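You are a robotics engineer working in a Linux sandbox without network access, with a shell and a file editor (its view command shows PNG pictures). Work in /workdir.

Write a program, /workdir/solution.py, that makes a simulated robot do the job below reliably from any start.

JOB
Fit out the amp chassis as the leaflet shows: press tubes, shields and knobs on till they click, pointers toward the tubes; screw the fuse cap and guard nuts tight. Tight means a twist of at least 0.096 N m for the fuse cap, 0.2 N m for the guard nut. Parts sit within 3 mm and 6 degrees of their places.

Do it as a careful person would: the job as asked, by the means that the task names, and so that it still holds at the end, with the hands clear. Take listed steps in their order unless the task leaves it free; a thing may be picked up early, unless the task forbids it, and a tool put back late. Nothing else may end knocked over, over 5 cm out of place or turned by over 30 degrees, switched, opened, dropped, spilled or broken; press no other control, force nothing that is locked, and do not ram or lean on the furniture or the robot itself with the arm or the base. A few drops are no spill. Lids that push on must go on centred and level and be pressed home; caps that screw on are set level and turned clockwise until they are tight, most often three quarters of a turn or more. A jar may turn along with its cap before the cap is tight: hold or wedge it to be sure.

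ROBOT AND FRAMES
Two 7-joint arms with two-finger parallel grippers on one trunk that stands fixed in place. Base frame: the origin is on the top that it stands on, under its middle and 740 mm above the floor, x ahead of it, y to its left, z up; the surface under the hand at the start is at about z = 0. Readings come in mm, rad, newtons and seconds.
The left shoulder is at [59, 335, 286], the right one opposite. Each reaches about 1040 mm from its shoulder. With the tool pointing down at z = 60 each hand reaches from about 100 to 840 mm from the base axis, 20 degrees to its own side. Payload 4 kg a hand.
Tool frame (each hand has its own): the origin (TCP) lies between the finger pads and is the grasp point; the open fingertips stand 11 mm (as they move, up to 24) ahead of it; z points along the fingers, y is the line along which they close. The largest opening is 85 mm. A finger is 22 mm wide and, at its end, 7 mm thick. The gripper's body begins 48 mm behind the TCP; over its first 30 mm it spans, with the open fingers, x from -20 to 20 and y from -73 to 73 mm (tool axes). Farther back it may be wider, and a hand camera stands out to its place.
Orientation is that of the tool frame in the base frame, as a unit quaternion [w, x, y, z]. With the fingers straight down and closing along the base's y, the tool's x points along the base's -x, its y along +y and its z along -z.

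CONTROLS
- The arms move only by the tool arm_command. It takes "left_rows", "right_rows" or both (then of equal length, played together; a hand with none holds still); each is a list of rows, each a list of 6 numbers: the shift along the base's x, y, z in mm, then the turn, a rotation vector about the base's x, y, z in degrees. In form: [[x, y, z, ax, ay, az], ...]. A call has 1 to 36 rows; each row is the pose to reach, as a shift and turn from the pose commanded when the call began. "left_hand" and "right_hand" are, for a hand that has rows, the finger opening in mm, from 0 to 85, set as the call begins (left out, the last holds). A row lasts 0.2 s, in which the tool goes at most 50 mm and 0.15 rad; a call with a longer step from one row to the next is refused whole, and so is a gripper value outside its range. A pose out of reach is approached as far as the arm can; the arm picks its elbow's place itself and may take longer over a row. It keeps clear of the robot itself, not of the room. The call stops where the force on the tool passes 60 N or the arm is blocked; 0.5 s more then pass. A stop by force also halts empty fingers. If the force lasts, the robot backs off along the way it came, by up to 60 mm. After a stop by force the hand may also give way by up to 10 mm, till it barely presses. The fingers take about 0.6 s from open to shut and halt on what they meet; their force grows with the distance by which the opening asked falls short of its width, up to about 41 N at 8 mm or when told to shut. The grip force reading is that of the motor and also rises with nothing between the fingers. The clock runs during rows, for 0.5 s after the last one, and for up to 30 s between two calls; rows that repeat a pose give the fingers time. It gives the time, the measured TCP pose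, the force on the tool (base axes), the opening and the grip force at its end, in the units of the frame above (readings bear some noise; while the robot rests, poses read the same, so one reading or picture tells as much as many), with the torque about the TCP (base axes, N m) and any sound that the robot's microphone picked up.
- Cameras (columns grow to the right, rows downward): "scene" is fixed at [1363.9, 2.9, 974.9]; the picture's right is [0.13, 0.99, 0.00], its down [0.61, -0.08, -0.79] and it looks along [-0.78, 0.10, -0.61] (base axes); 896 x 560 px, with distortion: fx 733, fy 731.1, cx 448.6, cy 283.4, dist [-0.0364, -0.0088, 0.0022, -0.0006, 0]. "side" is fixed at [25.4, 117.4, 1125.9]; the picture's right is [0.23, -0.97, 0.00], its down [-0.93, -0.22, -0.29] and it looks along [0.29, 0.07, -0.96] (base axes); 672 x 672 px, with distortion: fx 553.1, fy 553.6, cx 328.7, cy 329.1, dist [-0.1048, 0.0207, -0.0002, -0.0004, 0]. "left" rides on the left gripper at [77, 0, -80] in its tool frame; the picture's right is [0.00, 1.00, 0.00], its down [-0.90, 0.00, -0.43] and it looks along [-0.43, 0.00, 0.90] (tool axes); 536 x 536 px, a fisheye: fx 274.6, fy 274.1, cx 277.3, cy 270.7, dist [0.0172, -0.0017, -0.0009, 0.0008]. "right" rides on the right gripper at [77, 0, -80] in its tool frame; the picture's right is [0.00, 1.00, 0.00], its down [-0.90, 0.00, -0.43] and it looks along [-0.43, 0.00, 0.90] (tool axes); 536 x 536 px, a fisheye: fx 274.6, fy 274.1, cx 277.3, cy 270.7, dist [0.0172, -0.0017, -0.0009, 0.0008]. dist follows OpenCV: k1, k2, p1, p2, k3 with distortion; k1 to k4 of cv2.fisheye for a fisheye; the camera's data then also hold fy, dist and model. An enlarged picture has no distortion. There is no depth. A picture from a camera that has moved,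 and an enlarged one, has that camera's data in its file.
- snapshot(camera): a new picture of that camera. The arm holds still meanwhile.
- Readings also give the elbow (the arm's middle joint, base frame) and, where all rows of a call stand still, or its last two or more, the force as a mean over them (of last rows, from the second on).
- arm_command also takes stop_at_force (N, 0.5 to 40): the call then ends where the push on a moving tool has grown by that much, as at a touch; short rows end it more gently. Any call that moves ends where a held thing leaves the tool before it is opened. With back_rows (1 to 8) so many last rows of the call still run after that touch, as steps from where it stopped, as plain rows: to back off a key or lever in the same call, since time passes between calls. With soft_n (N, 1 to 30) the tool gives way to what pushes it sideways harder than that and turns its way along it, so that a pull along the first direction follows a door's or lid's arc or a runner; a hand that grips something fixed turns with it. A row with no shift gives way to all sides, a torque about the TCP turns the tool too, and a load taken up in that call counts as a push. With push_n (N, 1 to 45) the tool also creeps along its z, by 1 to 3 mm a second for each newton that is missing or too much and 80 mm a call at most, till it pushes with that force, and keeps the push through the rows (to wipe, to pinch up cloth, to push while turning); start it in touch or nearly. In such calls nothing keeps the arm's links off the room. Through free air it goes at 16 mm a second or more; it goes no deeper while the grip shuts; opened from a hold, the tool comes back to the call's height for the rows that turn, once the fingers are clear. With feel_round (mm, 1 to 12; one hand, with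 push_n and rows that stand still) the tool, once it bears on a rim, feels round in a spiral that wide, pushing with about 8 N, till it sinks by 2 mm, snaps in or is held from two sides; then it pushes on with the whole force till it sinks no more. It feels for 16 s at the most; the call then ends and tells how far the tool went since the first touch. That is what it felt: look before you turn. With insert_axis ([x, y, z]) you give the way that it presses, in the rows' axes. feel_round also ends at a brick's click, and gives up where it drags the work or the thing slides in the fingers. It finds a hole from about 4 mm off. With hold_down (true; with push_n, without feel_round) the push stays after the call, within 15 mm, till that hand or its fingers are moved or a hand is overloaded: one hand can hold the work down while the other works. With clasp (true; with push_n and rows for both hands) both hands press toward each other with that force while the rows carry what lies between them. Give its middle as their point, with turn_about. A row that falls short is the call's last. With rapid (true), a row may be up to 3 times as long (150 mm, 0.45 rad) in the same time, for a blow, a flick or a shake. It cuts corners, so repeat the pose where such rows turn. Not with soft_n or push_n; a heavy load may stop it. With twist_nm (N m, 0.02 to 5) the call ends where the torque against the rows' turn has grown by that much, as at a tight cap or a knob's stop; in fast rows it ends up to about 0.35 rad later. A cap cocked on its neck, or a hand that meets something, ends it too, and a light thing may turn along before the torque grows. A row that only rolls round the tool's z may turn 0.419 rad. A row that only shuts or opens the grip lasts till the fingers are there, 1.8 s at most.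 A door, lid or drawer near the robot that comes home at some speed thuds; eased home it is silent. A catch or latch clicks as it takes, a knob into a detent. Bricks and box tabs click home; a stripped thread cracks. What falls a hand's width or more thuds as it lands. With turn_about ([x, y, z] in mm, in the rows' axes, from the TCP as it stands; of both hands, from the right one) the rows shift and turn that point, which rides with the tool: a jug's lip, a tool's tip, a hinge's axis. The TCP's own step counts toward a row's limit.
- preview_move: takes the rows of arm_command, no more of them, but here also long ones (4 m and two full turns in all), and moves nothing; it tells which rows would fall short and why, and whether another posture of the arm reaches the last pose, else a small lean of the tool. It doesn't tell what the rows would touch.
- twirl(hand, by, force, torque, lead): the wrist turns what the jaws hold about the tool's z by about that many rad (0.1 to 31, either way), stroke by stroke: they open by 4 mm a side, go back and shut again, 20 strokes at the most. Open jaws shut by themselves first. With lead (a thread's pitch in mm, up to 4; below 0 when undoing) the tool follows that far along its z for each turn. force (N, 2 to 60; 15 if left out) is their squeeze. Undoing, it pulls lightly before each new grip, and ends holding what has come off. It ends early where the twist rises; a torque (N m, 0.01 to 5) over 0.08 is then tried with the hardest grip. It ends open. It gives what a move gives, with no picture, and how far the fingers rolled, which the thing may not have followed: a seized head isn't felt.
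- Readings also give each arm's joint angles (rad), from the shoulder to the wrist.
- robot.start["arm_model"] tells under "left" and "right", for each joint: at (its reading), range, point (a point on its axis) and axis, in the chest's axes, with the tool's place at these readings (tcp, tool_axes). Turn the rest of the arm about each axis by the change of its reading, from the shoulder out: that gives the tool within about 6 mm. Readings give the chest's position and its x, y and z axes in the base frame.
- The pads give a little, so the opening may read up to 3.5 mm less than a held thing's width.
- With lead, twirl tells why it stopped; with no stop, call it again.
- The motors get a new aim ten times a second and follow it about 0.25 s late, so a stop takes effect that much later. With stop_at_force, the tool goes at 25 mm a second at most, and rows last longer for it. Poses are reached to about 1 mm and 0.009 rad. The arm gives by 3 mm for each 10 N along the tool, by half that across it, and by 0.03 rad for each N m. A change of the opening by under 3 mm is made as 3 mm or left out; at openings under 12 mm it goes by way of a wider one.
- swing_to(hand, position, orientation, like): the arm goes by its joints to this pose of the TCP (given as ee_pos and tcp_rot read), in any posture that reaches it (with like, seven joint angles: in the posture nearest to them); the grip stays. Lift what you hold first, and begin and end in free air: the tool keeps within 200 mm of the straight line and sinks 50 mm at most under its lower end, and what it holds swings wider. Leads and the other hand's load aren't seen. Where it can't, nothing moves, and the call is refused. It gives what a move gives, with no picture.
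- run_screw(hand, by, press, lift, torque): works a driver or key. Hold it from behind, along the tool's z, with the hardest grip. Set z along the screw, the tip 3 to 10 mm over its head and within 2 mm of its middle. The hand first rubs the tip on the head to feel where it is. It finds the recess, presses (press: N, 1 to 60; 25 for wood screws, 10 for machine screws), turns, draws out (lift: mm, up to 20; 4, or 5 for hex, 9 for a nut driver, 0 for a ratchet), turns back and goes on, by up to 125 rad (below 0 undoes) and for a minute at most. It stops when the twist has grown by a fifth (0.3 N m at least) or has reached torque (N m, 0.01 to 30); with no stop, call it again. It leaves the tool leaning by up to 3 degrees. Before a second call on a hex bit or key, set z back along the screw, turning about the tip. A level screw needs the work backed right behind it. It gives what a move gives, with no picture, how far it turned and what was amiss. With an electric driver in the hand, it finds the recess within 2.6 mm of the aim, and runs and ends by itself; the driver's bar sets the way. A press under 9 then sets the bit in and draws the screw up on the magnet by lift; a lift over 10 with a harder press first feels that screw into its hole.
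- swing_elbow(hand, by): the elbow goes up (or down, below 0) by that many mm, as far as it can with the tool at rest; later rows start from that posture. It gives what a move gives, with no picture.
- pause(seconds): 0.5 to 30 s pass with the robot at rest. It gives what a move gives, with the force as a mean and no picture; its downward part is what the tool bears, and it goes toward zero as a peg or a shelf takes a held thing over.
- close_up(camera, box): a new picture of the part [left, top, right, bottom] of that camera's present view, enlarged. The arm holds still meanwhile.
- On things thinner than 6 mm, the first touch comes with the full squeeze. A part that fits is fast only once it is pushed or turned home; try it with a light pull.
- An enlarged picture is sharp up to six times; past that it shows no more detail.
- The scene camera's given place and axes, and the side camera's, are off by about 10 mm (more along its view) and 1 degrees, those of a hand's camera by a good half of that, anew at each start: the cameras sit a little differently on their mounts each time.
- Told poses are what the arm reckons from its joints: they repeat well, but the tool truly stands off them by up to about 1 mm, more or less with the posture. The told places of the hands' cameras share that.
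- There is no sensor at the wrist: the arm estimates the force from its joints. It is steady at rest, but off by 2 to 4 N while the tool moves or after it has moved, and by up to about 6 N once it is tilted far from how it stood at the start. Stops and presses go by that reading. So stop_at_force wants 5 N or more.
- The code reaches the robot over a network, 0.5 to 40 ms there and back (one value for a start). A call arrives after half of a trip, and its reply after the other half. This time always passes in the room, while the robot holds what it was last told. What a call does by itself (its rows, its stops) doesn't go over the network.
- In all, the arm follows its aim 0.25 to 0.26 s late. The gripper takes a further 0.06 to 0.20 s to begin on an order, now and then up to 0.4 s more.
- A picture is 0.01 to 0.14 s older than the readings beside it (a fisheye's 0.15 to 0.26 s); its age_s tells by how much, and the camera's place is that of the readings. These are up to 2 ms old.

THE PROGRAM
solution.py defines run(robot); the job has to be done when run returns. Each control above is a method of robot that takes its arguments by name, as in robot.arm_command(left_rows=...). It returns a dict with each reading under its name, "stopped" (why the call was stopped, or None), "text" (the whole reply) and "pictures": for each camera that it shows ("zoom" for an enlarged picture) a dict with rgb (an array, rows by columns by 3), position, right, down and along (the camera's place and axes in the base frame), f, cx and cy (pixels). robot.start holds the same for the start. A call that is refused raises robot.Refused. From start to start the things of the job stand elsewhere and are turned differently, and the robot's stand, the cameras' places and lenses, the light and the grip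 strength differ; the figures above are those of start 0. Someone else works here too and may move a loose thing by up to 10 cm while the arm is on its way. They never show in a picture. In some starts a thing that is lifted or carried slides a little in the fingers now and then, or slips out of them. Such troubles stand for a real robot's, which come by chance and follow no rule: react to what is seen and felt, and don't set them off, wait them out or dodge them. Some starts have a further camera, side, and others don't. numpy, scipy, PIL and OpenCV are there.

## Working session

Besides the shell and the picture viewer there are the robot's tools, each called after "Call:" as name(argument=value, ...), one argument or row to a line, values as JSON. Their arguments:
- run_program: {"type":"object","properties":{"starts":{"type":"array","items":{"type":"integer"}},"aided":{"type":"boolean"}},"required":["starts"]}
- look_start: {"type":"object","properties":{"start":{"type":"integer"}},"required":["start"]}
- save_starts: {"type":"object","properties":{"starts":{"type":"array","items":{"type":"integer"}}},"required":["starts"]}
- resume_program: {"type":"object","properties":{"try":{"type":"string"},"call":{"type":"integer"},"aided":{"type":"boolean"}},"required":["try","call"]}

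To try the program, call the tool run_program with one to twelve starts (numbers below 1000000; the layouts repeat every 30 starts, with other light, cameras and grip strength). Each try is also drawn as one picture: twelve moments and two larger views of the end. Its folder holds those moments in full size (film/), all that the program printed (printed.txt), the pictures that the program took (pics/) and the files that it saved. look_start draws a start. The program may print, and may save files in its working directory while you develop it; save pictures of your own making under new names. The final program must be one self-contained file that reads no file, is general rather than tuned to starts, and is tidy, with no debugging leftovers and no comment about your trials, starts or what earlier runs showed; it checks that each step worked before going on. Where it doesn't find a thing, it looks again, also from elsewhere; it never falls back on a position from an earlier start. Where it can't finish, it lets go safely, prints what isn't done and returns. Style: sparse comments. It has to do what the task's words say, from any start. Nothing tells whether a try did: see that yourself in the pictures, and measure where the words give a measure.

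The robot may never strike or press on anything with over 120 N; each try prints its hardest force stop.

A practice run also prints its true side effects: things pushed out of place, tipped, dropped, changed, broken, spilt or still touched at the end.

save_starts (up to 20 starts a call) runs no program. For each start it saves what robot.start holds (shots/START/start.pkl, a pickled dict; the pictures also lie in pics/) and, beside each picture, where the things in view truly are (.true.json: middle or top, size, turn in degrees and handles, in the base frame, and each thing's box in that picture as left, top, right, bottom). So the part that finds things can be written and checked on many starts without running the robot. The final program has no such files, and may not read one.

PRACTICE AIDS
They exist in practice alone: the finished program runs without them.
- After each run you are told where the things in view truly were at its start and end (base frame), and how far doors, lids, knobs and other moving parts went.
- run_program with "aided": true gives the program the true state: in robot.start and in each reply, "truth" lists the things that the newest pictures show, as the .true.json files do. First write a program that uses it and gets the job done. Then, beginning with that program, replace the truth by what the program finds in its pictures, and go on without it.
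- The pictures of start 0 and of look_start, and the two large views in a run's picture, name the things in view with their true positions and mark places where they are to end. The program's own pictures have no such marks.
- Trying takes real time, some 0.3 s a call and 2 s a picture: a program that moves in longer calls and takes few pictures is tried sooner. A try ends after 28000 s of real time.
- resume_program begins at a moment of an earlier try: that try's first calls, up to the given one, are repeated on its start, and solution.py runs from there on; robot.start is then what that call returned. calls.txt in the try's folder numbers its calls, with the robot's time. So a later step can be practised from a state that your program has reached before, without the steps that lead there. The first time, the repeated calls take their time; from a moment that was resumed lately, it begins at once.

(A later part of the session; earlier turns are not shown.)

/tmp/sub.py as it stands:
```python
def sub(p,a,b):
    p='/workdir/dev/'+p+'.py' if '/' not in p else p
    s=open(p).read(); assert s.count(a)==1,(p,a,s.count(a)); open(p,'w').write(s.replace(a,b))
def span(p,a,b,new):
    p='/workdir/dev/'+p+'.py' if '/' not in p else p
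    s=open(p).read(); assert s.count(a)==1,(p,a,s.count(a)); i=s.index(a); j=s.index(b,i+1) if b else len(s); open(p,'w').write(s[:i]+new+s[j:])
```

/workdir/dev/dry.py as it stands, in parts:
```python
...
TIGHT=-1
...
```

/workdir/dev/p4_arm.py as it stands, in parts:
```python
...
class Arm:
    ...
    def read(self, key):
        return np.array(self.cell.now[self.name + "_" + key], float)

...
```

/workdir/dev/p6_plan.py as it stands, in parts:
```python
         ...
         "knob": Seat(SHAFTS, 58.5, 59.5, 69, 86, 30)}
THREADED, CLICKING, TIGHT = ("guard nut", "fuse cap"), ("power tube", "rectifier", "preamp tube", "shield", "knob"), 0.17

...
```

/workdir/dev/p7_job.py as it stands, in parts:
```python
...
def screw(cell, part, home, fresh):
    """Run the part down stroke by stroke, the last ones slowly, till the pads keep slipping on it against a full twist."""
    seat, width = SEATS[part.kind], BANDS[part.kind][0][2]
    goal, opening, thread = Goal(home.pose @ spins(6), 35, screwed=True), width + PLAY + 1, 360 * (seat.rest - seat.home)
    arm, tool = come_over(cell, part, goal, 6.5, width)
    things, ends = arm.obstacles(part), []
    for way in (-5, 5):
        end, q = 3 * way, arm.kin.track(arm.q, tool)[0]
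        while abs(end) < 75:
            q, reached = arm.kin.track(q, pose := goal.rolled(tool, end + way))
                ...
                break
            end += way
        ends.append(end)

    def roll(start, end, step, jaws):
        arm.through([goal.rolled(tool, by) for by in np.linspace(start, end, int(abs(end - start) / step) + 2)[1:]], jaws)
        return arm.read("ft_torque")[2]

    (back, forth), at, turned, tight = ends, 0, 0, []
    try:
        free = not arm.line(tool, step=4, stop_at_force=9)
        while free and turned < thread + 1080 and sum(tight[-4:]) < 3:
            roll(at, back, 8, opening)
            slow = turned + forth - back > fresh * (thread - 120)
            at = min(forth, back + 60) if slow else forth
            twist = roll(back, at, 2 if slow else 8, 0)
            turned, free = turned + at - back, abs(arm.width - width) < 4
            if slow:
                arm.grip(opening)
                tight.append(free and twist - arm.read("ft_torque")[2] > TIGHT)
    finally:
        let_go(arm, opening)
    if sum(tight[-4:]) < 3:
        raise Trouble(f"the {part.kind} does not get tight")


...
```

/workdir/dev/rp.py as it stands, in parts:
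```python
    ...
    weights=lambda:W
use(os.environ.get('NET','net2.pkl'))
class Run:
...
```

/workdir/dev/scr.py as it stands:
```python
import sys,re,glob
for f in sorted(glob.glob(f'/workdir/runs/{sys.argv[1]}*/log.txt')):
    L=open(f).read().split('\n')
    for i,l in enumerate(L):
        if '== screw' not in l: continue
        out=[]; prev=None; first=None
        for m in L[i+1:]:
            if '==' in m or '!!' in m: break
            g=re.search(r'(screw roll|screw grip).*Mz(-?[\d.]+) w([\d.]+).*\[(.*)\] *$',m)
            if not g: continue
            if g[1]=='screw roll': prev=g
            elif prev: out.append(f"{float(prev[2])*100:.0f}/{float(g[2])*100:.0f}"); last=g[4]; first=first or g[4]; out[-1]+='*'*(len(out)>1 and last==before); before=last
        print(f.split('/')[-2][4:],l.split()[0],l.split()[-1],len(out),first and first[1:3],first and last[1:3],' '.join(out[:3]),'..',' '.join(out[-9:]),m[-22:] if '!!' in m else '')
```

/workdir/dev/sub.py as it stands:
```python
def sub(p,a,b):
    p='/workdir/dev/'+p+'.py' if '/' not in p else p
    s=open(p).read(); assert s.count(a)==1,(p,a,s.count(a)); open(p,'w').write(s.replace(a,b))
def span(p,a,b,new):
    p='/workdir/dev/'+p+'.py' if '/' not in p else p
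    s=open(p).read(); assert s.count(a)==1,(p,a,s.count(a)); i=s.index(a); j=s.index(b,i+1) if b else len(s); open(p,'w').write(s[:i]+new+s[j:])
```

```bash
cd /workdir/dev; grep -l -i crack ../runs/*/log.txt; python3 - <<'E'
exec(open('/workdir/dev/sub.py').read())
sub('p7_job','''till the pads keep slipping on it against a full twist."""''','''till the pads slip on it against a full twist."""''')
sub('p7_job','''    (back, forth), at, turned, tight = ends, 0, 0, []''','''    (back, forth), at, turned, twists = ends, 0, 0, []''')
sub('p7_job','''turned < thread + 1080 and sum(tight[-4:]) < 3:''','''turned < thread + 1080 and sum(twists[-3:]) < 3 * TIGHT:''')
sub('p7_job','''slow = turned + forth - back > fresh * (thread - 120)''','''slow = turned >= fresh * thread''')
sub('p7_job','''tight.append(free and twist - arm.read("ft_torque")[2] > TIGHT)''','''twists.append(free * (twist - arm.read("ft_torque")[2]))''')
sub('p7_job','''    if sum(tight[-4:]) < 3:''','''    if sum(twists[-3:]) < 3 * TIGHT:''')
sub('p6_plan','"knob"), 0.17','"knob"), 0.21')
E
sed -i "s/os.environ.get('NET','net2.pkl')/os.environ.get('NET','net3.pkl')/" rp.py
cat dry.py | head -80; (timeout 500 python3 dry.py 11 13 > /tmp/d1.txt 2>&1 & timeout 500 python3 dry.py 18 21 > /tmp/d2.txt 2>&1; wait); cut -c1-250 /tmp/d1.txt /tmp/d2.txt
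```

```text
# plan-level dry run on the labelled layouts: dry.py layouts...
import os,sys,glob,pickle,time,traceback; os.environ['OPENBLAS_NUM_THREADS']='1'; sys.path.insert(0,'/workdir/dev')
for _p in ('p1_core','p2_cam','p3_world','p5_sight','p4_arm','p6_plan','p7_job','fake'): exec(compile(open(f'/workdir/dev/{_p}.py').read(),_p,'exec'))
np.set_printoptions(precision=0,suppress=True,linewidth=170)
SC=pickle.load(open('/workdir/dev/scenes.pkl','rb')); RUNS=sorted(SC,key=lambda d:int(d.split('start')[1])%30); V=os.environ.get('V')
class FakeView:
    def __init__(s,rgb,f,c,tool,mount,*a): s.tool=tool; s.eye=(tool@mount)[:3,3]
    def suited(s,k): return s
View=FakeView
def fit(t,*a,**k): t.sureness=1; return t
def survey(c):
    for t in L:
        if t['kind'] not in PARTS: c.fixed[t['kind']]=Thing(t['kind'],t['pose'])
        elif t['span'][0]==0:
            T=t['pose'] if t['pose'] is not None else axis_frame(t['c'],turn((0,1,0),t['tilt'])@UP)@frame((0,0,-Thing(t['kind'],np.eye(4)).high[2]/2))
            if t.get('est') and clearance(T[None,None,:3,3]+2*UP,0,[Thing(u['kind'],u['pose']) for u in L if u['kind'] not in PARTS])[0]<0: T=lifted(T,8)
            c.loose.append(fit(Thing(t['kind'],T)))
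    del c.fixed['unseen']
Cell.survey=survey; Cell.take_in=lambda *a:None
_grip=Arm.grip
def grip(s,w):
    _grip(s,w)
    if sys._getframe(1).f_code.co_name=='pick' and w<sys._getframe(1).f_locals['hold'].width: s.cell.now[s.name+'_width']=s.cell.robot.now[s.name+'_width']=w+10
Arm.grip=grip
_through=Arm.through
def through(s,p,width=None,**k):
    r=_through(s,p,width,**k)
    if width==0 and sys._getframe(1).f_code.co_name=='roll': s.cell.now[s.name+'_width']=s.cell.robot.now[s.name+'_width']=24
    return r
Arm.through=through
def press(s,most): s.cell.clicked=True
Arm.press=press
def sink(s,T):
    s.line(lifted(T,4*(sys._getframe(1).f_code.co_name!="put_down"))); return 4
Arm.sink=sink
TIGHT=-1
_put=put_down
def put_down(arm,g):
    p=arm.held; _put(arm,g); lean=angle(p.axis,UP)
    if lean<40: p.pose=nudged(p.pose,np.r_[0,0,0,-unit(np.cross(UP,p.axis))*np.radians(lean)],p.middle)
    elif p.kind=='knob':
        up=max((unit(vec(*u)*(1,s,1)) for u in [(-.553,.833,0),(.54,.84,0),(-.2,.795,-.574),(.988,0,.156),(0,0,-1)] for s in(1,-1)),key=lambda u:u@p.pose[2,:3]); a=p.pose[:3,:3]@up
        p.pose=nudged(p.pose,np.r_[0,0,0,unit(np.cross(a,UP))*np.radians(angle(a,UP))],p.middle)
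    floor=8*any(t.distance(p.middle[None]*(1,1,0)+4*UP)[0]<0 for t in arm.cell.fixed.values()); p.pose=lifted(p.pose,floor-apply(p.pose,p.skin())[:,2].min())
def wrapped(name,f):
    g=globals()[name]
    def w(*a,**k): t0=time.process_time(); f(*a,**k); return g(*a,**k)
    globals()[name]=w
ev=[]
_bp=best_push
def best_push(a,p,t,y,b):
    r=_bp(a,p,t,y,b)
    if V and r: ev.append(f'{p.middle} {r[3]}'); pickle.dump(dict(part=(p.kind,p.pose),loose=[(t.kind,t.pose) for t in a[0].cell.loose],done=a[0].cell.done,step=(p.kind,SEATS[p.kind].places[-1])),open(f'/tmp/stuck{n}.pkl','wb'))
    if r: ev.append(f'{"ROLL" if r[4] else "PUSH"}{"!"*bool(y)} {p.kind} {norm(r[3]):.0f}')
    return r
wrapped('put_down',lambda arm,g:ev.append(f'PUT {arm.held.kind} t{angle(arm.held.axis,UP):.0f}>{angle(g.poses[0,:3,2],UP):.0f}'+(f' {arm.held.middle} > {g.poses[0][:3,3]}' if V else '')))
if V: wrapped('pick',lambda c,p:ev.append(f'\n {p.part.kind} {p.arm.name} s{p.grasp.hold.slant} w{p.grasp.hold.width} c{p.cost:.1f}'))
_route=Arm.route
def route(s,goal):
    w=_route(s,goal)
    if w is None and V:
        T=s.obstacles(); ev.append(f"noroute {s.name} {sys._getframe(2).f_code.co_name} {s.pose[:3,3]}>{s.kin.forward(goal)[0][7]} dq{np.degrees(goal-s.q)}"+' '.join(f"{t.kind}{g}" for t in T if (g:=s.gap(np.array([s.q,goal]),[t])).min()<12))
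    return w
Arm.route=route
_print=print
def print(*a):
    if not str(a[0]).startswith('All'): ev.append('!! '+str(a[0])[:70])
    if str(a[0]).startswith('there is no way'):
        f=a[0].__traceback__.tb_next.tb_frame.f_locals; c=f['cell']; pickle.dump(dict(part=(f['part'].kind,f['part'].pose),loose=[(t.kind,t.pose) for t in c.loose],done=c.done,step=(f['kind'],f['place'])),open(f'/tmp/stuck{n}.pkl','wb')); raise KeyError('stuck')
for n in map(int,sys.argv[1:]):
    L=SC[RUNS[n]]; r=Fake(n); t0=time.process_time(); ev.clear()
    try: run(r)
    except KeyError: pass
    except Exception: ev.append(traceback.format_exc()[-700:])
    _print(n,f"robot {r.now['t']:.0f} cpu {time.process_time()-t0:.0f}",'; '.join(k+(f' x{m}' if (m:=len(list(g)))>1 else '') for k,g in itertools.groupby(ev)),flush=True)

def restore(n):
    global L
    L=SC[RUNS[n]]; c=Cell(Fake(n)); c.survey(); S=pickle.load(open(f'/tmp/stuck{n}.pkl','rb')); c.loose=[fit(Thing(*t)) for t in S['loose']]; c.done=S['done']; part=min(c.loose,key=lambda t:norm(t.pose-S['part'][1]).sum())
    kind,place=S['step']; seat=SEATS[kind]; home=c.seated(kind,place)
11 robot 1238 cpu 57 PUT preamp tube t113>90; PUT shield t90>90; PUSH! preamp tube 146; PUSH preamp tube 81; PUT preamp tube t90>90; PUT shield t90>90
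13 robot 1483 cpu 51 PUT power tube t94>90; PUT preamp tube t83>90; PUSH preamp tube 108; PUT shield t90>0; PUT shield t90>90; PUT knob t0>0; PUSH knob 18; PUT knob t0>0
18 robot 1361 cpu 50 PUSH preamp tube 56; PUSH preamp tube 108; PUT preamp tube t90>90; PUSH preamp tube 186; PUT preamp tube t90>90; PUT shield t90>90; PUT shield t104>0; PUT knob t90>0
21 robot 1382 cpu 53 PUT power tube t93>90; PUSH guard nut 143; PUT guard nut t40>0; PUT preamp tube t91>90; PUSH preamp tube 111; PUT fuse cap t90>0; PUSH knob 18; PUT knob t0>0
```

```bash
cd /workdir/dev; python3 build.py ../net3.pkl 20 dev; cd ..; python3 -c "import ast;ast.parse(open('solution.py').read())"
```

```text
88070 176300
```

Call:
run_program(
  starts=[19,20,21,22,23,24,55,26,27,28,29,41],
  aided=true,
)

```text
start 19: the program ran to its end; ended at 2646 s after 1068 calls; force stops 0; side effects: none; picture: runs/022_start19/film.png
truly, at the start (base frame, mm): amp chassis middle [275.0, -30.0, 66.0], turned -90.0 degrees; tube guard middle [315.0, -432.0, 66.0], turned 0.0 degrees; fuse middle [345.0, -305.0, 24.0], turned -90.0 degrees; rectifier tube middle [342.0, 315.0, 62.0], turned -90.0 degrees; power tube middle [478.0, 323.0, 16.0], turned 177.0 degrees; power tube middle [380.0, 196.0, 16.0], turned -85.0 degrees; guard nut middle [450.0, -280.0, 15.0], turned 176.0 degrees; guard nut middle [299.0, -266.0, 9.0], turned -7.0 degrees; preamp tube middle [275.0, 380.0, 47.0], turned -90.0 degrees; preamp tube middle [278.0, 432.0, 10.0], turned 89.0 degrees; preamp tube middle [275.0, 197.0, 10.0], turned -90.0 degrees; tube shield middle [181.0, 368.0, 24.0], turned 72.0 degrees; tube shield middle [221.0, 302.0, 24.0], turned -15.0 degrees; tube shield middle [130.0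, 248.0, 16.0], turned -7.0 degrees; fuse cap middle [439.0, -343.0, 20.0], turned 120.0 degrees; pointer knob middle [184.0, -290.0, 19.0], turned -122.0 degrees
truly, at the end (base frame, mm): amp chassis middle [275.0, -30.0, 66.0], turned -90.0 degrees; tube guard middle [333.0, 33.0, 112.0], turned 90.0 degrees; rectifier tube middle [333.0, -20.0, 107.0], turned -135.0 degrees; power tube middle [333.0, 32.0, 102.0], turned 0.0 degrees; power tube middle [333.0, 84.0, 102.0], turned 65.0 degrees; guard nut middle [333.0, 154.0, 63.0], turned -100.0 degrees; guard nut middle [333.0, -90.0, 63.0], turned 37.0 degrees; preamp tube middle [259.0, 15.0, 85.0], turned 90.0 degrees; preamp tube middle [259.0, 135.0, 85.0], turned 29.0 degrees; preamp tube middle [259.0, 75.0, 85.0], turned 121.0 degrees; tube shield middle [259.0, 135.0, 86.0], turned 53.0 degrees; tube shield middle [259.0, 75.0, 87.0], turned 140.0 degrees; tube shield middle [259.0, 15.0, 86.0], turned -149.0 degrees; fuse cap middle [203.0, -190.0, 80.0], turned 73.0 degrees; pointer knob middle [199.0, 20.0, 69.0], turned -90.0 degrees; pointer knob middle [199.0, -110.0, 69.0], turned -90.0 degrees
All parts are fitted. 2646.1

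start 20: the program ran to its end; ended at 2393 s after 980 calls; force stops 0; side effects: none; picture: runs/022_start20/film.png
truly, at the start (base frame, mm): amp chassis middle [340.0, -171.0, 66.0], turned -92.0 degrees; tube guard middle [365.0, -582.0, 66.0], turned 0.0 degrees; fuse middle [395.0, -455.0, 24.0], turned -90.0 degrees; rectifier tube middle [417.0, 315.0, 27.0], turned -178.0 degrees; power tube middle [338.0, 279.0, 16.0], turned -110.0 degrees; power tube middle [491.0, 104.0, 16.0], turned 8.0 degrees; guard nut middle [516.0, -520.0, 11.0], turned 163.0 degrees; guard nut middle [523.0, -445.0, 7.0], turned 158.0 degrees; preamp tube middle [493.0, 187.0, 10.0], turned -174.0 degrees; preamp tube middle [325.0, 165.0, 47.0], turned -90.0 degrees; preamp tube middle [325.0, 100.0, 47.0], turned -90.0 degrees; tube shield middle [78.0, 201.0, 16.0], turned 172.0 degrees; tube shield middle [112.0, 155.0, 16.0], turned 172.0 degrees; tube shield middle [188.0, 55.0, 16.0], turned -17.0 degrees; fuse cap middle [453.0, -511.0, 20.0], turned 20.0 degrees; pointer knob middle [206.0, -421.0, 13.0], turned 62.0 degrees
truly, at the end (base frame, mm): amp chassis middle [340.0, -171.0, 66.0], turned -92.0 degrees; tube guard middle [401.0, -110.0, 112.0], turned 87.0 degrees; rectifier tube middle [399.0, -163.0, 107.0], turned 177.0 degrees; power tube middle [403.0, -59.0, 102.0], turned 95.0 degrees; power tube middle [401.0, -111.0, 102.0], turned -115.0 degrees; guard nut middle [406.0, 11.0, 63.0], turned 85.0 degrees; guard nut middle [396.0, -233.0, 63.0], turned -159.0 degrees; preamp tube middle [331.0, -5.0, 85.0], turned -32.0 degrees; preamp tube middle [329.0, -65.0, 85.0], turned -137.0 degrees; preamp tube middle [326.0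, -125.0, 85.0], turned -152.0 degrees; tube shield middle [329.0, -65.0, 86.0], turned -84.0 degrees; tube shield middle [331.0, -5.0, 86.0], turned 16.0 degrees; tube shield middle [326.0, -125.0, 86.0], turned 177.0 degrees; fuse cap middle [262.0, -328.0, 80.0], turned -42.0 degrees; pointer knob middle [262.0, -248.0, 69.0], turned -92.0 degrees; pointer knob middle [267.0, -118.0, 69.0], turned -92.0 degrees
All parts are fitted. 2392.9

start 21: the program ran to its end; ended at 2594 s after 1079 calls; force stops 0; side effects: none; picture: runs/022_start21/film.png
truly, at the start (base frame, mm): amp chassis middle [325.0, -30.0, 66.0], turned -90.0 degrees; tube guard middle [365.0, -432.0, 66.0], turned 0.0 degrees; fuse middle [395.0, -305.0, 24.0], turned -90.0 degrees; rectifier tube middle [496.0, 315.0, 18.0], turned -153.0 degrees; power tube middle [392.0, 380.0, 57.0], turned -90.0 degrees; power tube middle [486.0, 230.0, 16.0], turned 91.0 degrees; guard nut middle [506.0, -346.0, 15.0], turned 15.0 degrees; guard nut middle [335.0, -267.0, 10.0], turned -135.0 degrees; preamp tube middle [480.0, 385.0, 10.0], turned 158.0 degrees; preamp tube middle [288.0, 192.0, 10.0], turned -93.0 degrees; preamp tube middle [357.0, 428.0, 10.0], turned 83.0 degrees; tube shield middle [198.0, 366.0, 21.0], turned 178.0 degrees; tube shield middle [255.0, 315.0, 39.0], turned -90.0 degrees; tube shield middle [183.0, 237.0, 16.0], turned -40.0 degrees; fuse cap middle [437.0, -252.0, 12.0], turned 3.0 degrees; pointer knob middle [246.0, -339.0, 19.0], turned 109.0 degrees
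truly, at the end (base frame, mm): amp chassis middle [325.0, -30.0, 66.0], turned -90.0 degrees; tube guard middle [382.0, 32.0, 112.0], turned 90.0 degrees; rectifier tube middle [383.0, -20.0, 107.0], turned 127.0 degrees; power tube middle [383.0, 32.0, 102.0], turned -135.0 degrees; power tube middle [383.0, 84.0, 102.0], turned 7.0 degrees; guard nut middle [383.0, 154.0, 63.0], turned 101.0 degrees; guard nut middle [383.0, -90.0, 63.0], turned -41.0 degrees; preamp tube middle [309.0, 135.0, 85.0], turned -151.0 degrees; preamp tube middle [309.0, 15.0, 85.0], turned 45.0 degrees; preamp tube middle [309.0, 75.0, 85.0], turned 60.0 degrees; tube shield middle [309.0, 75.0, 86.0], turned 173.0 degrees; tube shield middle [309.0, 15.0, 86.0], turned -120.0 degrees; tube shield middle [309.0, 135.0, 86.0], turned 60.0 degrees; fuse cap middle [253.0, -190.0, 80.0], turned 140.0 degrees; pointer knob middle [249.0, -110.0, 69.0], turned -90.0 degrees; pointer knob middle [249.0, -45.0, 69.0], turned -90.0 degrees
All parts are fitted. 2594.4

start 22: the program ran to its end; ended at 2835 s after 1163 calls; force stops 0; side effects: none; picture: runs/022_start22/film.png
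truly, at the start (base frame, mm): amp chassis middle [333.0, -192.0, 66.0], turned -90.0 degrees; tube guard middle [365.0, -582.0, 66.0], turned 0.0 degrees; fuse middle [395.0, -455.0, 24.0], turned -90.0 degrees; rectifier tube middle [398.0, 154.0, 62.0], turned -90.0 degrees; power tube middle [398.0, 219.0, 57.0], turned -90.0 degrees; power tube middle [518.0, 95.0, 16.0], turned 154.0 degrees; guard nut middle [436.0, -457.0, 15.0], turned -67.0 degrees; guard nut middle [509.0, -510.0, 15.0], turned -141.0 degrees; preamp tube middle [359.0, 267.0, 10.0], turned -100.0 degrees; preamp tube middle [535.0, 219.0, 10.0], turned 11.0 degrees; preamp tube middle [352.0, 33.0, 10.0], turned -100.0 degrees; tube shield middle [62.0, 190.0, 16.0], turned 6.0 degrees; tube shield middle [245.0, 144.0, 24.0], turned -42.0 degrees; tube shield middle [259.0, 73.0, 24.0], turned 18.0 degrees; fuse cap middle [539.0, -439.0, 12.0], turned 94.0 degrees; pointer knob middle [169.0, -425.0, 11.0], turned 32.0 degrees
truly, at the end (base frame, mm): amp chassis middle [333.0, -192.0, 66.0], turned -90.0 degrees; tube guard middle [391.0, -129.0, 112.0], turned 90.0 degrees; rectifier tube middle [391.0, -182.0, 107.0], turned -74.0 degrees; power tube middle [391.0, -130.0, 102.0], turned -119.0 degrees; power tube middle [391.0, -78.0, 102.0], turned -172.0 degrees; guard nut middle [390.0, -8.0, 63.0], turned 14.0 degrees; guard nut middle [392.0, -252.0, 63.0], turned -98.0 degrees; preamp tube middle [317.0, -147.0, 85.0], turned -113.0 degrees; preamp tube middle [316.0, -27.0, 85.0], turned -104.0 degrees; preamp tube middle [317.0, -87.0, 85.0], turned -134.0 degrees; tube shield middle [316.0, -27.0, 86.0], turned 150.0 degrees; tube shield middle [317.0, -87.0,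 86.0], turned 171.0 degrees; tube shield middle [317.0, -147.0, 86.0], turned 171.0 degrees; fuse cap middle [262.0, -352.0, 80.0], turned 14.0 degrees; pointer knob middle [258.0, -272.0, 69.0], turned -90.0 degrees; pointer knob middle [258.0, -207.0, 69.0], turned -90.0 degrees
All parts are fitted. 2835.3

start 23: the program ran to its end; ended at 2253 s after 963 calls; force stops 0; side effects: none; picture: runs/022_start23/film.png
truly, at the start (base frame, mm): amp chassis middle [336.0, 16.0, 66.0], turned -94.0 degrees; tube guard middle [279.0, -391.0, 63.0], turned 176.0 degrees; fuse middle [395.0, -255.0, 24.0], turned -90.0 degrees; rectifier tube middle [392.0, 365.0, 62.0], turned -90.0 degrees; power tube middle [392.0, 430.0, 57.0], turned -90.0 degrees; power tube middle [463.0, 292.0, 35.0], turned -99.0 degrees; guard nut middle [517.0, -322.0, 10.0], turned 89.0 degrees; guard nut middle [403.0, -318.0, 15.0], turned -2.0 degrees; preamp tube middle [522.0, 396.0, 10.0], turned 145.0 degrees; preamp tube middle [331.0, 476.0, 10.0], turned -93.0 degrees; preamp tube middle [325.0, 300.0, 47.0], turned -90.0 degrees; tube shield middle [143.0, 459.0, 16.0], turned -114.0 degrees; tube shield middle [162.0, 368.0, 16.0], turned 101.0 degrees; tube shield middle [235.0, 303.0, 24.0], turned 68.0 degrees; fuse cap middle [536.0, -248.0, 12.0], turned -90.0 degrees; pointer knob middle [230.0, -233.0, 19.0], turned 0.0 degrees
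truly, at the end (base frame, mm): amp chassis middle [336.0, 16.0, 66.0], turned -94.0 degrees; tube guard middle [398.0, 75.0, 112.0], turned -94.0 degrees; rectifier tube middle [394.0, 23.0, 107.0], turned -94.0 degrees; power tube middle [398.0, 75.0, 102.0], turned -139.0 degrees; power tube middle [401.0, 126.0, 102.0], turned 131.0 degrees; guard nut middle [390.0, -47.0, 63.0], turned 134.0 degrees; guard nut middle [405.0, 196.0, 63.0], turned 54.0 degrees; preamp tube middle [327.0, 122.0, 85.0], turned -18.0 degrees; preamp tube middle [330.0, 182.0, 85.0], turned 41.0 degrees; preamp tube middle [323.0, 62.0, 85.0], turned -154.0 degrees; tube shield middle [327.0, 122.0, 86.0], turned -177.0 degrees; tube shield middle [330.0, 182.0, 86.0], turned 56.0 degrees; tube shield middle [323.0, 62.0, 86.0], turned -146.0 degrees; fuse cap middle [254.0, -139.0, 80.0], turned 84.0 degrees; pointer knob middle [256.0, -59.0, 69.0], turned -94.0 degrees; pointer knob middle [264.0, 71.0, 69.0], turned -94.0 degrees
All parts are fitted. 2253.0

start 24: the program ran to its end; ended at 2576 s after 1044 calls; force stops 1, the hardest at 61 N; side effects: none; picture: runs/022_start24/film.png
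truly, at the start (base frame, mm): amp chassis middle [253.0, 154.0, 66.0], turned -90.0 degrees; tube guard middle [315.0, -232.0, 66.0], turned 0.0 degrees; fuse middle [345.0, -105.0, 24.0], turned -90.0 degrees; rectifier tube middle [407.0, 529.0, 17.0], turned 1.0 degrees; power tube middle [342.0, 580.0, 57.0], turned -90.0 degrees; power tube middle [342.0, 450.0, 57.0], turned -90.0 degrees; guard nut middle [446.0, -137.0, 15.0], turned -10.0 degrees; guard nut middle [469.0, -182.0, 10.0], turned -93.0 degrees; preamp tube middle [409.0, 402.0, 10.0], turned 2.0 degrees; preamp tube middle [273.0, 628.0, 10.0], turned 94.0 degrees; preamp tube middle [275.0, 450.0, 47.0], turned -90.0 degrees; tube shield middle [66.0, 584.0, 16.0], turned 109.0 degrees; tube shield middle [33.0, 490.0, 16.0], turned 162.0 degrees; tube shield middle [78.0, 412.0, 16.0], turned 23.0 degrees; fuse cap middle [397.0, -100.0, 20.0], turned -76.0 degrees; pointer knob middle [156.0, -89.0, 13.0], turned 65.0 degrees
truly, at the end (base frame, mm): amp chassis middle [253.0, 154.0, 66.0], turned -90.0 degrees; tube guard middle [311.0, 216.0, 112.0], turned 90.0 degrees; fuse middle [181.0, -6.0, 70.0], turned -120.0 degrees; rectifier tube middle [311.0, 165.0, 107.0], turned -144.0 degrees; power tube middle [310.0, 269.0, 102.0], turned -149.0 degrees; power tube middle [310.0, 217.0, 102.0], turned -135.0 degrees; guard nut middle [309.0, 339.0, 63.0], turned 20.0 degrees; guard nut middle [311.0, 95.0, 63.0], turned -63.0 degrees; preamp tube middle [236.0, 319.0, 85.0], turned 16.0 degrees; preamp tube middle [236.0, 259.0, 85.0], turned 98.0 degrees; preamp tube middle [236.0, 199.0, 85.0], turned -150.0 degrees; tube shield middle [236.0, 259.0, 86.0], turned -105.0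 degrees; tube shield middle [236.0, 319.0, 86.0], turned 75.0 degrees; tube shield middle [236.0, 199.0, 86.0], turned -110.0 degrees; fuse cap middle [182.0, -6.0, 80.0], turned -106.0 degrees; pointer knob middle [177.0, 139.0, 69.0], turned -89.0 degrees
All parts are fitted. 2575.9

start 55: the program ran to its end; ended at 2088 s after 875 calls; force stops 0; side effects: none; picture: runs/022_start55/film.png
truly, at the start (base frame, mm): amp chassis middle [325.0, 70.0, 66.0], turned -90.0 degrees; tube guard middle [369.0, -343.0, 66.0], turned -1.0 degrees; fuse middle [401.0, -217.0, 24.0], turned -91.0 degrees; rectifier tube middle [510.0, 403.0, 17.0], turned 171.0 degrees; power tube middle [433.0, 503.0, 24.0], turned -170.0 degrees; power tube middle [413.0, 297.0, 51.0], turned 77.0 degrees; guard nut middle [467.0, -165.0, 7.0], turned -61.0 degrees; guard nut middle [514.0, -179.0, 8.0], turned 26.0 degrees; preamp tube middle [325.0, 480.0, 47.0], turned -90.0 degrees; preamp tube middle [325.0, 415.0, 47.0], turned -90.0 degrees; preamp tube middle [325.0, 350.0, 47.0], turned -90.0 degrees; tube shield middle [278.0, 512.0, 24.0], turned 4.0 degrees; tube shield middle [207.0, 416.0, 21.0], turned -119.0 degrees; tube shield middle [227.0, 337.0, 24.0], turned 76.0 degrees; fuse cap middle [452.0, -263.0, 20.0], turned 77.0 degrees; pointer knob middle [194.0, -244.0, 11.0], turned 132.0 degrees
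truly, at the end (base frame, mm): amp chassis middle [325.0, 70.0, 66.0], turned -90.0 degrees; tube guard middle [383.0, 132.0, 112.0], turned 90.0 degrees; fuse middle [253.0, -90.0, 70.0], turned -46.0 degrees; rectifier tube middle [383.0, 80.0, 107.0], turned 8.0 degrees; power tube middle [383.0, 184.0, 102.0], turned 91.0 degrees; power tube middle [383.0, 132.0, 102.0], turned 92.0 degrees; guard nut middle [383.0, 10.0, 63.0], turned -59.0 degrees; guard nut middle [383.0, 254.0, 63.0], turned 174.0 degrees; preamp tube middle [309.0, 115.0, 85.0], turned -165.0 degrees; preamp tube middle [309.0, 175.0, 85.0], turned 135.0 degrees; preamp tube middle [309.0, 235.0, 85.0], turned -120.0 degrees; tube shield middle [309.0, 175.0, 86.0], turned -112.0 degrees; tube shield middle [309.0, 235.0, 86.0], turned 38.0 degrees; tube shield middle [309.0, 115.0, 86.0], turned -127.0 degrees; fuse cap middle [253.0, -90.0, 80.0], turned 105.0 degrees; pointer knob middle [250.0, 120.0, 69.0], turned -90.0 degrees
All parts are fitted. 2087.7

start 26: the program ran to its end; ended at 2210 s after 926 calls; force stops 0; side effects: none; picture: runs/022_start26/film.png
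truly, at the start (base frame, mm): amp chassis middle [325.0, 20.0, 66.0], turned -90.0 degrees; tube guard middle [365.0, -382.0, 66.0], turned 0.0 degrees; fuse middle [395.0, -255.0, 24.0], turned -90.0 degrees; rectifier tube middle [476.0, 384.0, 20.0], turned 101.0 degrees; power tube middle [434.0, 444.0, 24.0], turned 159.0 degrees; power tube middle [481.0, 333.0, 16.0], turned 69.0 degrees; guard nut middle [524.0, -306.0, 7.0], turned -44.0 degrees; guard nut middle [460.0, -312.0, 15.0], turned -90.0 degrees; preamp tube middle [325.0, 430.0, 47.0], turned -90.0 degrees; preamp tube middle [447.0, 250.0, 10.0], turned -60.0 degrees; preamp tube middle [374.0, 477.0, 10.0], turned 92.0 degrees; tube shield middle [185.0, 440.0, 16.0], turned -156.0 degrees; tube shield middle [196.0, 380.0, 16.0], turned 165.0 degrees; tube shield middle [255.0, 300.0, 39.0], turned -90.0 degrees; fuse cap middle [441.0, -234.0, 20.0], turned -128.0 degrees; pointer knob middle [277.0, -258.0, 19.0], turned -73.0 degrees
truly, at the end (base frame, mm): amp chassis middle [325.0, 20.0, 66.0], turned -90.0 degrees; tube guard middle [382.0, 82.0, 112.0], turned 90.0 degrees; rectifier tube middle [383.0, 30.0, 107.0], turned 150.0 degrees; power tube middle [383.0, 82.0, 102.0], turned 53.0 degrees; power tube middle [383.0, 134.0, 102.0], turned 22.0 degrees; guard nut middle [383.0, -40.0, 63.0], turned -125.0 degrees; guard nut middle [383.0, 204.0, 63.0], turned -56.0 degrees; preamp tube middle [309.0, 65.0, 85.0], turned -150.0 degrees; preamp tube middle [309.0, 185.0, 85.0], turned 29.0 degrees; preamp tube middle [309.0, 125.0, 85.0], turned 60.0 degrees; tube shield middle [309.0, 125.0, 86.0], turned 157.0 degrees; tube shield middle [309.0, 185.0, 86.0], turned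 50.0 degrees; tube shield middle [309.0, 65.0, 86.0], turned -164.0 degrees; fuse cap middle [253.0, -140.0, 80.0], turned -98.0 degrees; pointer knob middle [249.0, -60.0, 69.0], turned -91.0 degrees; pointer knob middle [249.0, 5.0, 69.0], turned -91.0 degrees
All parts are fitted. 2209.9

start 27: the program ran to its end; ended at 3760 s after 1399 calls; force stops 0; side effects: none; picture: runs/022_start27/film.png
truly, at the start (base frame, mm): amp chassis middle [332.0, -93.0, 66.0], turned 89.0 degrees; tube guard middle [375.0, -495.0, 66.0], turned 1.0 degrees; fuse middle [403.0, -368.0, 24.0], turned -89.0 degrees; rectifier tube middle [472.0, 232.0, 20.0], turned 94.0 degrees; power tube middle [437.0, 381.0, 26.0], turned -129.0 degrees; power tube middle [481.0, 295.0, 16.0], turned -15.0 degrees; guard nut middle [468.0, -367.0, 15.0], turned -89.0 degrees; guard nut middle [395.0, -441.0, 15.0], turned -98.0 degrees; preamp tube middle [396.0, 383.0, 10.0], turned 88.0 degrees; preamp tube middle [433.0, 145.0, 10.0], turned -51.0 degrees; preamp tube middle [347.0, 136.0, 10.0], turned -64.0 degrees; tube shield middle [159.0, 307.0, 16.0], turned 39.0 degrees; tube shield middle [192.0, 250.0, 20.0], turned -124.0 degrees; tube shield middle [272.0, 182.0, 24.0], turned 169.0 degrees; fuse cap middle [546.0, -423.0, 12.0], turned -95.0 degrees; pointer knob middle [173.0, -327.0, 11.0], turned -138.0 degrees
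truly, at the end (base frame, mm): amp chassis middle [332.0, -93.0, 66.0], turned 89.0 degrees; tube guard middle [274.0, -154.0, 112.0], turned 89.0 degrees; fuse middle [409.0, 64.0, 70.0], turned -31.0 degrees; rectifier tube middle [274.0, -102.0, 107.0], turned -77.0 degrees; power tube middle [273.0, -154.0, 102.0], turned 47.0 degrees; power tube middle [272.0, -206.0, 102.0], turned -129.0 degrees; guard nut middle [276.0, -32.0, 63.0], turned -36.0 degrees; guard nut middle [270.0, -276.0, 63.0], turned -122.0 degrees; preamp tube middle [347.0, -139.0, 85.0], turned 73.0 degrees; preamp tube middle [346.0, -199.0, 85.0], turned 21.0 degrees; preamp tube middle [344.0, -259.0, 85.0], turned 59.0 degrees; tube shield middle [344.0, -259.0, 86.0], turned 89.0 degrees; tube shield middle [346.0, -199.0, 86.0], turned 67.0 degrees; tube shield middle [347.0, -139.0, 86.0], turned 51.0 degrees; fuse cap middle [409.0, 65.0, 80.0], turned -15.0 degrees; pointer knob middle [408.0, -80.0, 69.0], turned 89.0 degrees
Not done: knob 3760.4

start 28: the program ran to its end; ended at 2443 s after 1057 calls; force stops 0; side effects: none; picture: runs/022_start28/film.png
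truly, at the start (base frame, mm): amp chassis middle [332.0, -67.0, 66.0], turned -89.0 degrees; tube guard middle [365.0, -482.0, 66.0], turned 0.0 degrees; fuse middle [395.0, -355.0, 24.0], turned -90.0 degrees; rectifier tube middle [392.0, 265.0, 62.0], turned -90.0 degrees; power tube middle [405.0, 422.0, 27.0], turned -175.0 degrees; power tube middle [487.0, 190.0, 16.0], turned -47.0 degrees; guard nut middle [486.0, -326.0, 15.0], turned -33.0 degrees; guard nut middle [524.0, -422.0, 7.0], turned -176.0 degrees; preamp tube middle [325.0, 330.0, 47.0], turned -90.0 degrees; preamp tube middle [325.0, 265.0, 47.0], turned -90.0 degrees; preamp tube middle [466.0, 217.0, 10.0], turned -49.0 degrees; tube shield middle [175.0, 325.0, 16.0], turned 18.0 degrees; tube shield middle [255.0, 265.0, 39.0], turned -90.0 degrees; tube shield middle [279.0, 215.0, 24.0], turned -10.0 degrees; fuse cap middle [478.0, -396.0, 20.0], turned -77.0 degrees; pointer knob middle [307.0, -329.0, 19.0], turned -50.0 degrees
truly, at the end (base frame, mm): amp chassis middle [332.0, -67.0, 66.0], turned -89.0 degrees; tube guard middle [389.0, -5.0, 112.0], turned 91.0 degrees; rectifier tube middle [390.0, -56.0, 107.0], turned -134.0 degrees; power tube middle [389.0, -4.0, 102.0], turned 53.0 degrees; power tube middle [388.0, 48.0, 102.0], turned 174.0 degrees; guard nut middle [387.0, 118.0, 63.0], turned 62.0 degrees; guard nut middle [391.0, -126.0, 63.0], turned -125.0 degrees; preamp tube middle [315.0, -22.0, 85.0], turned -149.0 degrees; preamp tube middle [314.0, 38.0, 85.0], turned -119.0 degrees; preamp tube middle [313.0, 98.0, 85.0], turned -134.0 degrees; tube shield middle [313.0, 98.0, 86.0], turned 61.0 degrees; tube shield middle [315.0, -22.0, 86.0],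 turned -104.0 degrees; tube shield middle [314.0, 38.0, 86.0], turned -172.0 degrees; fuse cap middle [262.0, -228.0, 80.0], turned -46.0 degrees; pointer knob middle [255.0, -18.0, 69.0], turned -89.0 degrees; pointer knob middle [256.0, -83.0, 69.0], turned -89.0 degrees
All parts are fitted. 2443.0

start 29: the program ran to its end; ended at 2480 s after 1047 calls; force stops 0; side effects: none; picture: runs/022_start29/film.png
truly, at the start (base frame, mm): amp chassis middle [325.0, -80.0, 66.0], turned -90.0 degrees; tube guard middle [365.0, -482.0, 66.0], turned 0.0 degrees; fuse middle [395.0, -355.0, 24.0], turned -90.0 degrees; rectifier tube middle [528.0, 202.0, 18.0], turned 172.0 degrees; power tube middle [446.0, 379.0, 22.0], turned -16.0 degrees; power tube middle [392.0, 200.0, 57.0], turned -90.0 degrees; guard nut middle [473.0, -424.0, 15.0], turned -177.0 degrees; guard nut middle [318.0, -317.0, 10.0], turned 132.0 degrees; preamp tube middle [328.0, 375.0, 10.0], turned 88.0 degrees; preamp tube middle [473.0, 288.0, 10.0], turned 169.0 degrees; preamp tube middle [322.0, 148.0, 10.0], turned -85.0 degrees; tube shield middle [144.0, 294.0, 16.0], turned 98.0 degrees; tube shield middle [270.0, 250.0, 24.0], turned -3.0 degrees; tube shield middle [144.0, 217.0, 16.0], turned -137.0 degrees; fuse cap middle [524.0, -431.0, 12.0], turned -19.0 degrees; pointer knob middle [180.0, -435.0, 11.0], turned 150.0 degrees
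truly, at the end (base frame, mm): amp chassis middle [325.0, -80.0, 66.0], turned -90.0 degrees; tube guard middle [383.0, -18.0, 112.0], turned 90.0 degrees; rectifier tube middle [383.0, -70.0, 107.0], turned -90.0 degrees; power tube middle [383.0, 34.0, 102.0], turned 36.0 degrees; power tube middle [383.0, -18.0, 102.0], turned -120.0 degrees; guard nut middle [383.0, 104.0, 63.0], turned -94.0 degrees; guard nut middle [383.0, -140.0, 63.0], turned -170.0 degrees; preamp tube middle [309.0, 25.0, 85.0], turned 140.0 degrees; preamp tube middle [309.0, -35.0, 85.0], turned 44.0 degrees; preamp tube middle [309.0, 85.0, 85.0], turned 165.0 degrees; tube shield middle [309.0, 85.0, 86.0], turned 6.0 degrees; tube shield middle [309.0, -35.0, 86.0], turned 172.0 degrees; tube shield middle [309.0, 25.0, 86.0], turned 150.0 degrees; fuse cap middle [253.0, -240.0, 80.0], turned 116.0 degrees; pointer knob middle [250.0, -30.0, 69.0], turned -90.0 degrees; pointer knob middle [249.0, -95.0, 69.0], turned -89.0 degrees
All parts are fitted. 2480.4

start 41: the program ran to its end; ended at 2614 s after 1081 calls; force stops 0; side effects: none; picture: runs/022_start41/film.png
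truly, at the start (base frame, mm): amp chassis middle [340.0, -88.0, 66.0], turned -89.0 degrees; tube guard middle [367.0, -481.0, 66.0], turned -4.0 degrees; fuse middle [405.0, -357.0, 24.0], turned -94.0 degrees; rectifier tube middle [498.0, 350.0, 17.0], turned 24.0 degrees; power tube middle [392.0, 330.0, 57.0], turned -90.0 degrees; power tube middle [326.0, 327.0, 57.0], turned 138.0 degrees; guard nut middle [495.0, -360.0, 15.0], turned 5.0 degrees; guard nut middle [512.0, -417.0, 15.0], turned 70.0 degrees; preamp tube middle [315.0, 377.0, 10.0], turned -94.0 degrees; preamp tube middle [376.0, 383.0, 10.0], turned 90.0 degrees; preamp tube middle [277.0, 159.0, 16.0], turned -165.0 degrees; tube shield middle [239.0, 322.0, 24.0], turned 80.0 degrees; tube shield middle [255.0, 265.0, 39.0], turned -90.0 degrees; tube shield middle [199.0, 190.0, 21.0], turned 106.0 degrees; fuse cap middle [412.0, -423.0, 20.0], turned 147.0 degrees; pointer knob middle [214.0, -331.0, 11.0], turned -112.0 degrees
truly, at the end (base frame, mm): amp chassis middle [340.0, -88.0, 66.0], turned -89.0 degrees; tube guard middle [396.0, -25.0, 112.0], turned 91.0 degrees; rectifier tube middle [397.0, -77.0, 107.0], turned 9.0 degrees; power tube middle [396.0, 27.0, 102.0], turned -149.0 degrees; power tube middle [396.0, -25.0, 102.0], turned 109.0 degrees; guard nut middle [394.0, 97.0, 63.0], turned 61.0 degrees; guard nut middle [399.0, -147.0, 63.0], turned 94.0 degrees; preamp tube middle [322.0, 17.0, 85.0], turned -89.0 degrees; preamp tube middle [323.0, -43.0, 85.0], turned -44.0 degrees; preamp tube middle [321.0, 77.0, 85.0], turned -127.0 degrees; tube shield middle [321.0, 77.0, 86.0], turned -156.0 degrees; tube shield middle [323.0, -43.0, 86.0], turned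 -74.0 degrees; tube shield middle [322.0, 17.0, 86.0], turned 113.0 degrees; fuse cap middle [270.0, -249.0, 80.0], turned -167.0 degrees; pointer knob middle [263.0, -39.0, 69.0], turned -91.0 degrees; pointer knob middle [264.0, -104.0, 69.0], turned -89.0 degrees
All parts are fitted. 2614.1
```

```bash
cd /workdir; for d in runs/022_*; do echo "$(basename $d): $(grep '!!' $d/log.txt | grep -v 'All parts' | cut -c1-70 | tr '\n' ';')"; done; grep -il "crack\|thud" runs/022_*/log.txt; python3 dev/scr.py 022
```

```text
022_start19: 
022_start20: 
022_start21: 948 2309 !! the fingers missed the knob;
022_start22: 983 2340 !! the knob slipped out of the fingers;
022_start23: 726 1698 !! the fuse cap is not where it was;
022_start24: 224 495 !! the fingers missed the guard nut;
022_start26: 607 1459 !! the shield is not where it was;
022_start27: 973 2431 !! there is no way to take the next part;1000 2546 !! there is no way to take the next part;1081 2786 !! there is no way to take the next part;1106 2880 !! there is no way to take the next part;1140 2993 !! there is no way to take the next part;1176 3108 !! there is no way to take the next part;1213 3215 !! there is no way to take the next part;1249 3313 !! there is no way to take the next part;1285 3421 !! there is no way to take the next part;1321 3532 !! there is no way to take the next part;1358 3635 !! there is no way to take the next part;1394 3735 !! there is no way to take the next part;1397 3760 !! Not done: knob;
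022_start28: 604 1463 !! the fingers missed the shield;635 1540 !! the shield slipped out of the fingers;681 1649 !! the shield slipped out of the fingers;725 1752 !! the shield had to be moved;
022_start29: 
022_start41: 
022_start55: 667 1598 !! the fingers missed the fuse cap;
start19 226 nut 3 63 63 25/4 29/11 36/10 .. 25/4 29/11 36/10 
start19 356 nut 8 63 63 12/-9 17/5 18/5 .. 12/-9 17/5 18/5 22/2 30/10 20/7 23/-1 37/9 
start19 865 cap 2 80 80 45/3 36/5* .. 45/3 36/5* 
start20 303 nut 5 63 63 28/12 26/6 27/11 .. 28/12 26/6 27/11 27/7 36/4 
start20 418 nut 5 63 63 33/10 18/9 28/1 .. 33/10 18/9 28/1 25/1 22/0 
start20 774 cap 2 80 80 61/18 62/3* .. 61/18 62/3* 
start21 250 nut 3 63 63 19/-3 17/-12 42/4 .. 19/-3 17/-12 42/4 
start21 383 nut 2 63 63 37/1 31/2 .. 37/1 31/2 
start21 824 cap 2 80 80 27/-13 32/9* .. 27/-13 32/9* 
start22 248 nut 3 63 63 21/-1 28/-2 37/10 .. 21/-1 28/-2 37/10 
start22 357 nut 3 63 63 36/8 15/2 30/-4 .. 36/8 15/2 30/-4 
start22 764 cap 3 80 80 51/18 36/8* 48/10* .. 51/18 36/8* 48/10* 
start23 220 nut 4 63 63 14/0 15/2 20/-7 .. 14/0 15/2 20/-7 17/-16 
start23 337 nut 3 63 63 25/-6 12/-14 1/-20 .. 25/-6 12/-14 1/-20 
start23 796 cap 2 80 80 25/-14 16/-8* .. 25/-14 16/-8* 
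start24 274 nut 3 64 64 8/-16 30/10 15/-5 .. 8/-16 30/10 15/-5 
start24 382 nut 3 63 63 25/-6 25/2 4/-13 .. 25/-6 25/2 4/-13 
start24 760 cap 2 80 80 36/-6 28/-2* .. 36/-6 28/-2* 
start26 246 nut 5 63 63 34/12 41/21 28/11 .. 34/12 41/21 28/11 31/6 47/12 
start26 361 nut 2 63 63 44/1 64/21 .. 44/1 64/21 
start26 772 cap 2 80 80 60/20 64/14* .. 60/20 64/14* 
start27 222 nut 6 63 63 31/17 28/16 18/5 .. 31/17 28/16 18/5 22/8 34/9 50/18 
start27 343 nut 3 63 63 31/2 50/17 40/8 .. 31/2 50/17 40/8 
start27 832 cap 2 80 80 43/12 33/-2* .. 43/12 33/-2* 
start28 254 nut 9 63 63 49/21 24/15 12/-8 .. 49/21 24/15 12/-8 27/13 22/9 8/-4 42/20 51/31 15/-14 
start28 381 nut 2 63 63 47/10 40/7 .. 47/10 40/7 
start28 875 cap 2 80 80 47/13 35/-1* .. 47/13 35/-1* 
start29 224 nut 4 64 64 35/14 29/11 29/6 .. 35/14 29/11 29/6 18/-4 
start29 359 nut 2 64 64 19/-6 39/-1 .. 19/-6 39/-1 
start29 857 cap 3 80 80 2/-16 34/-4* 33/-8* .. 2/-16 34/-4* 33/-8* 
start41 232 nut 3 63 63 46/16 52/30 29/0 .. 46/16 52/30 29/0 
start41 341 nut 3 63 63 56/23 56/38 49/35 .. 56/23 56/38 49/35 
start41 888 cap 3 80 80 75/48 65/44* 70/45* .. 75/48 65/44* 70/45* 
start55 234 nut 3 63 63 36/8 33/7 45/3 .. 36/8 33/7 45/3 
start55 349 nut 3 63 63 29/0 16/-17 30/-3 .. 29/0 16/-17 30/-3 
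start55 711 cap 2 80 80 15/-29 38/-6* .. 15/-29 38/-6* 
```

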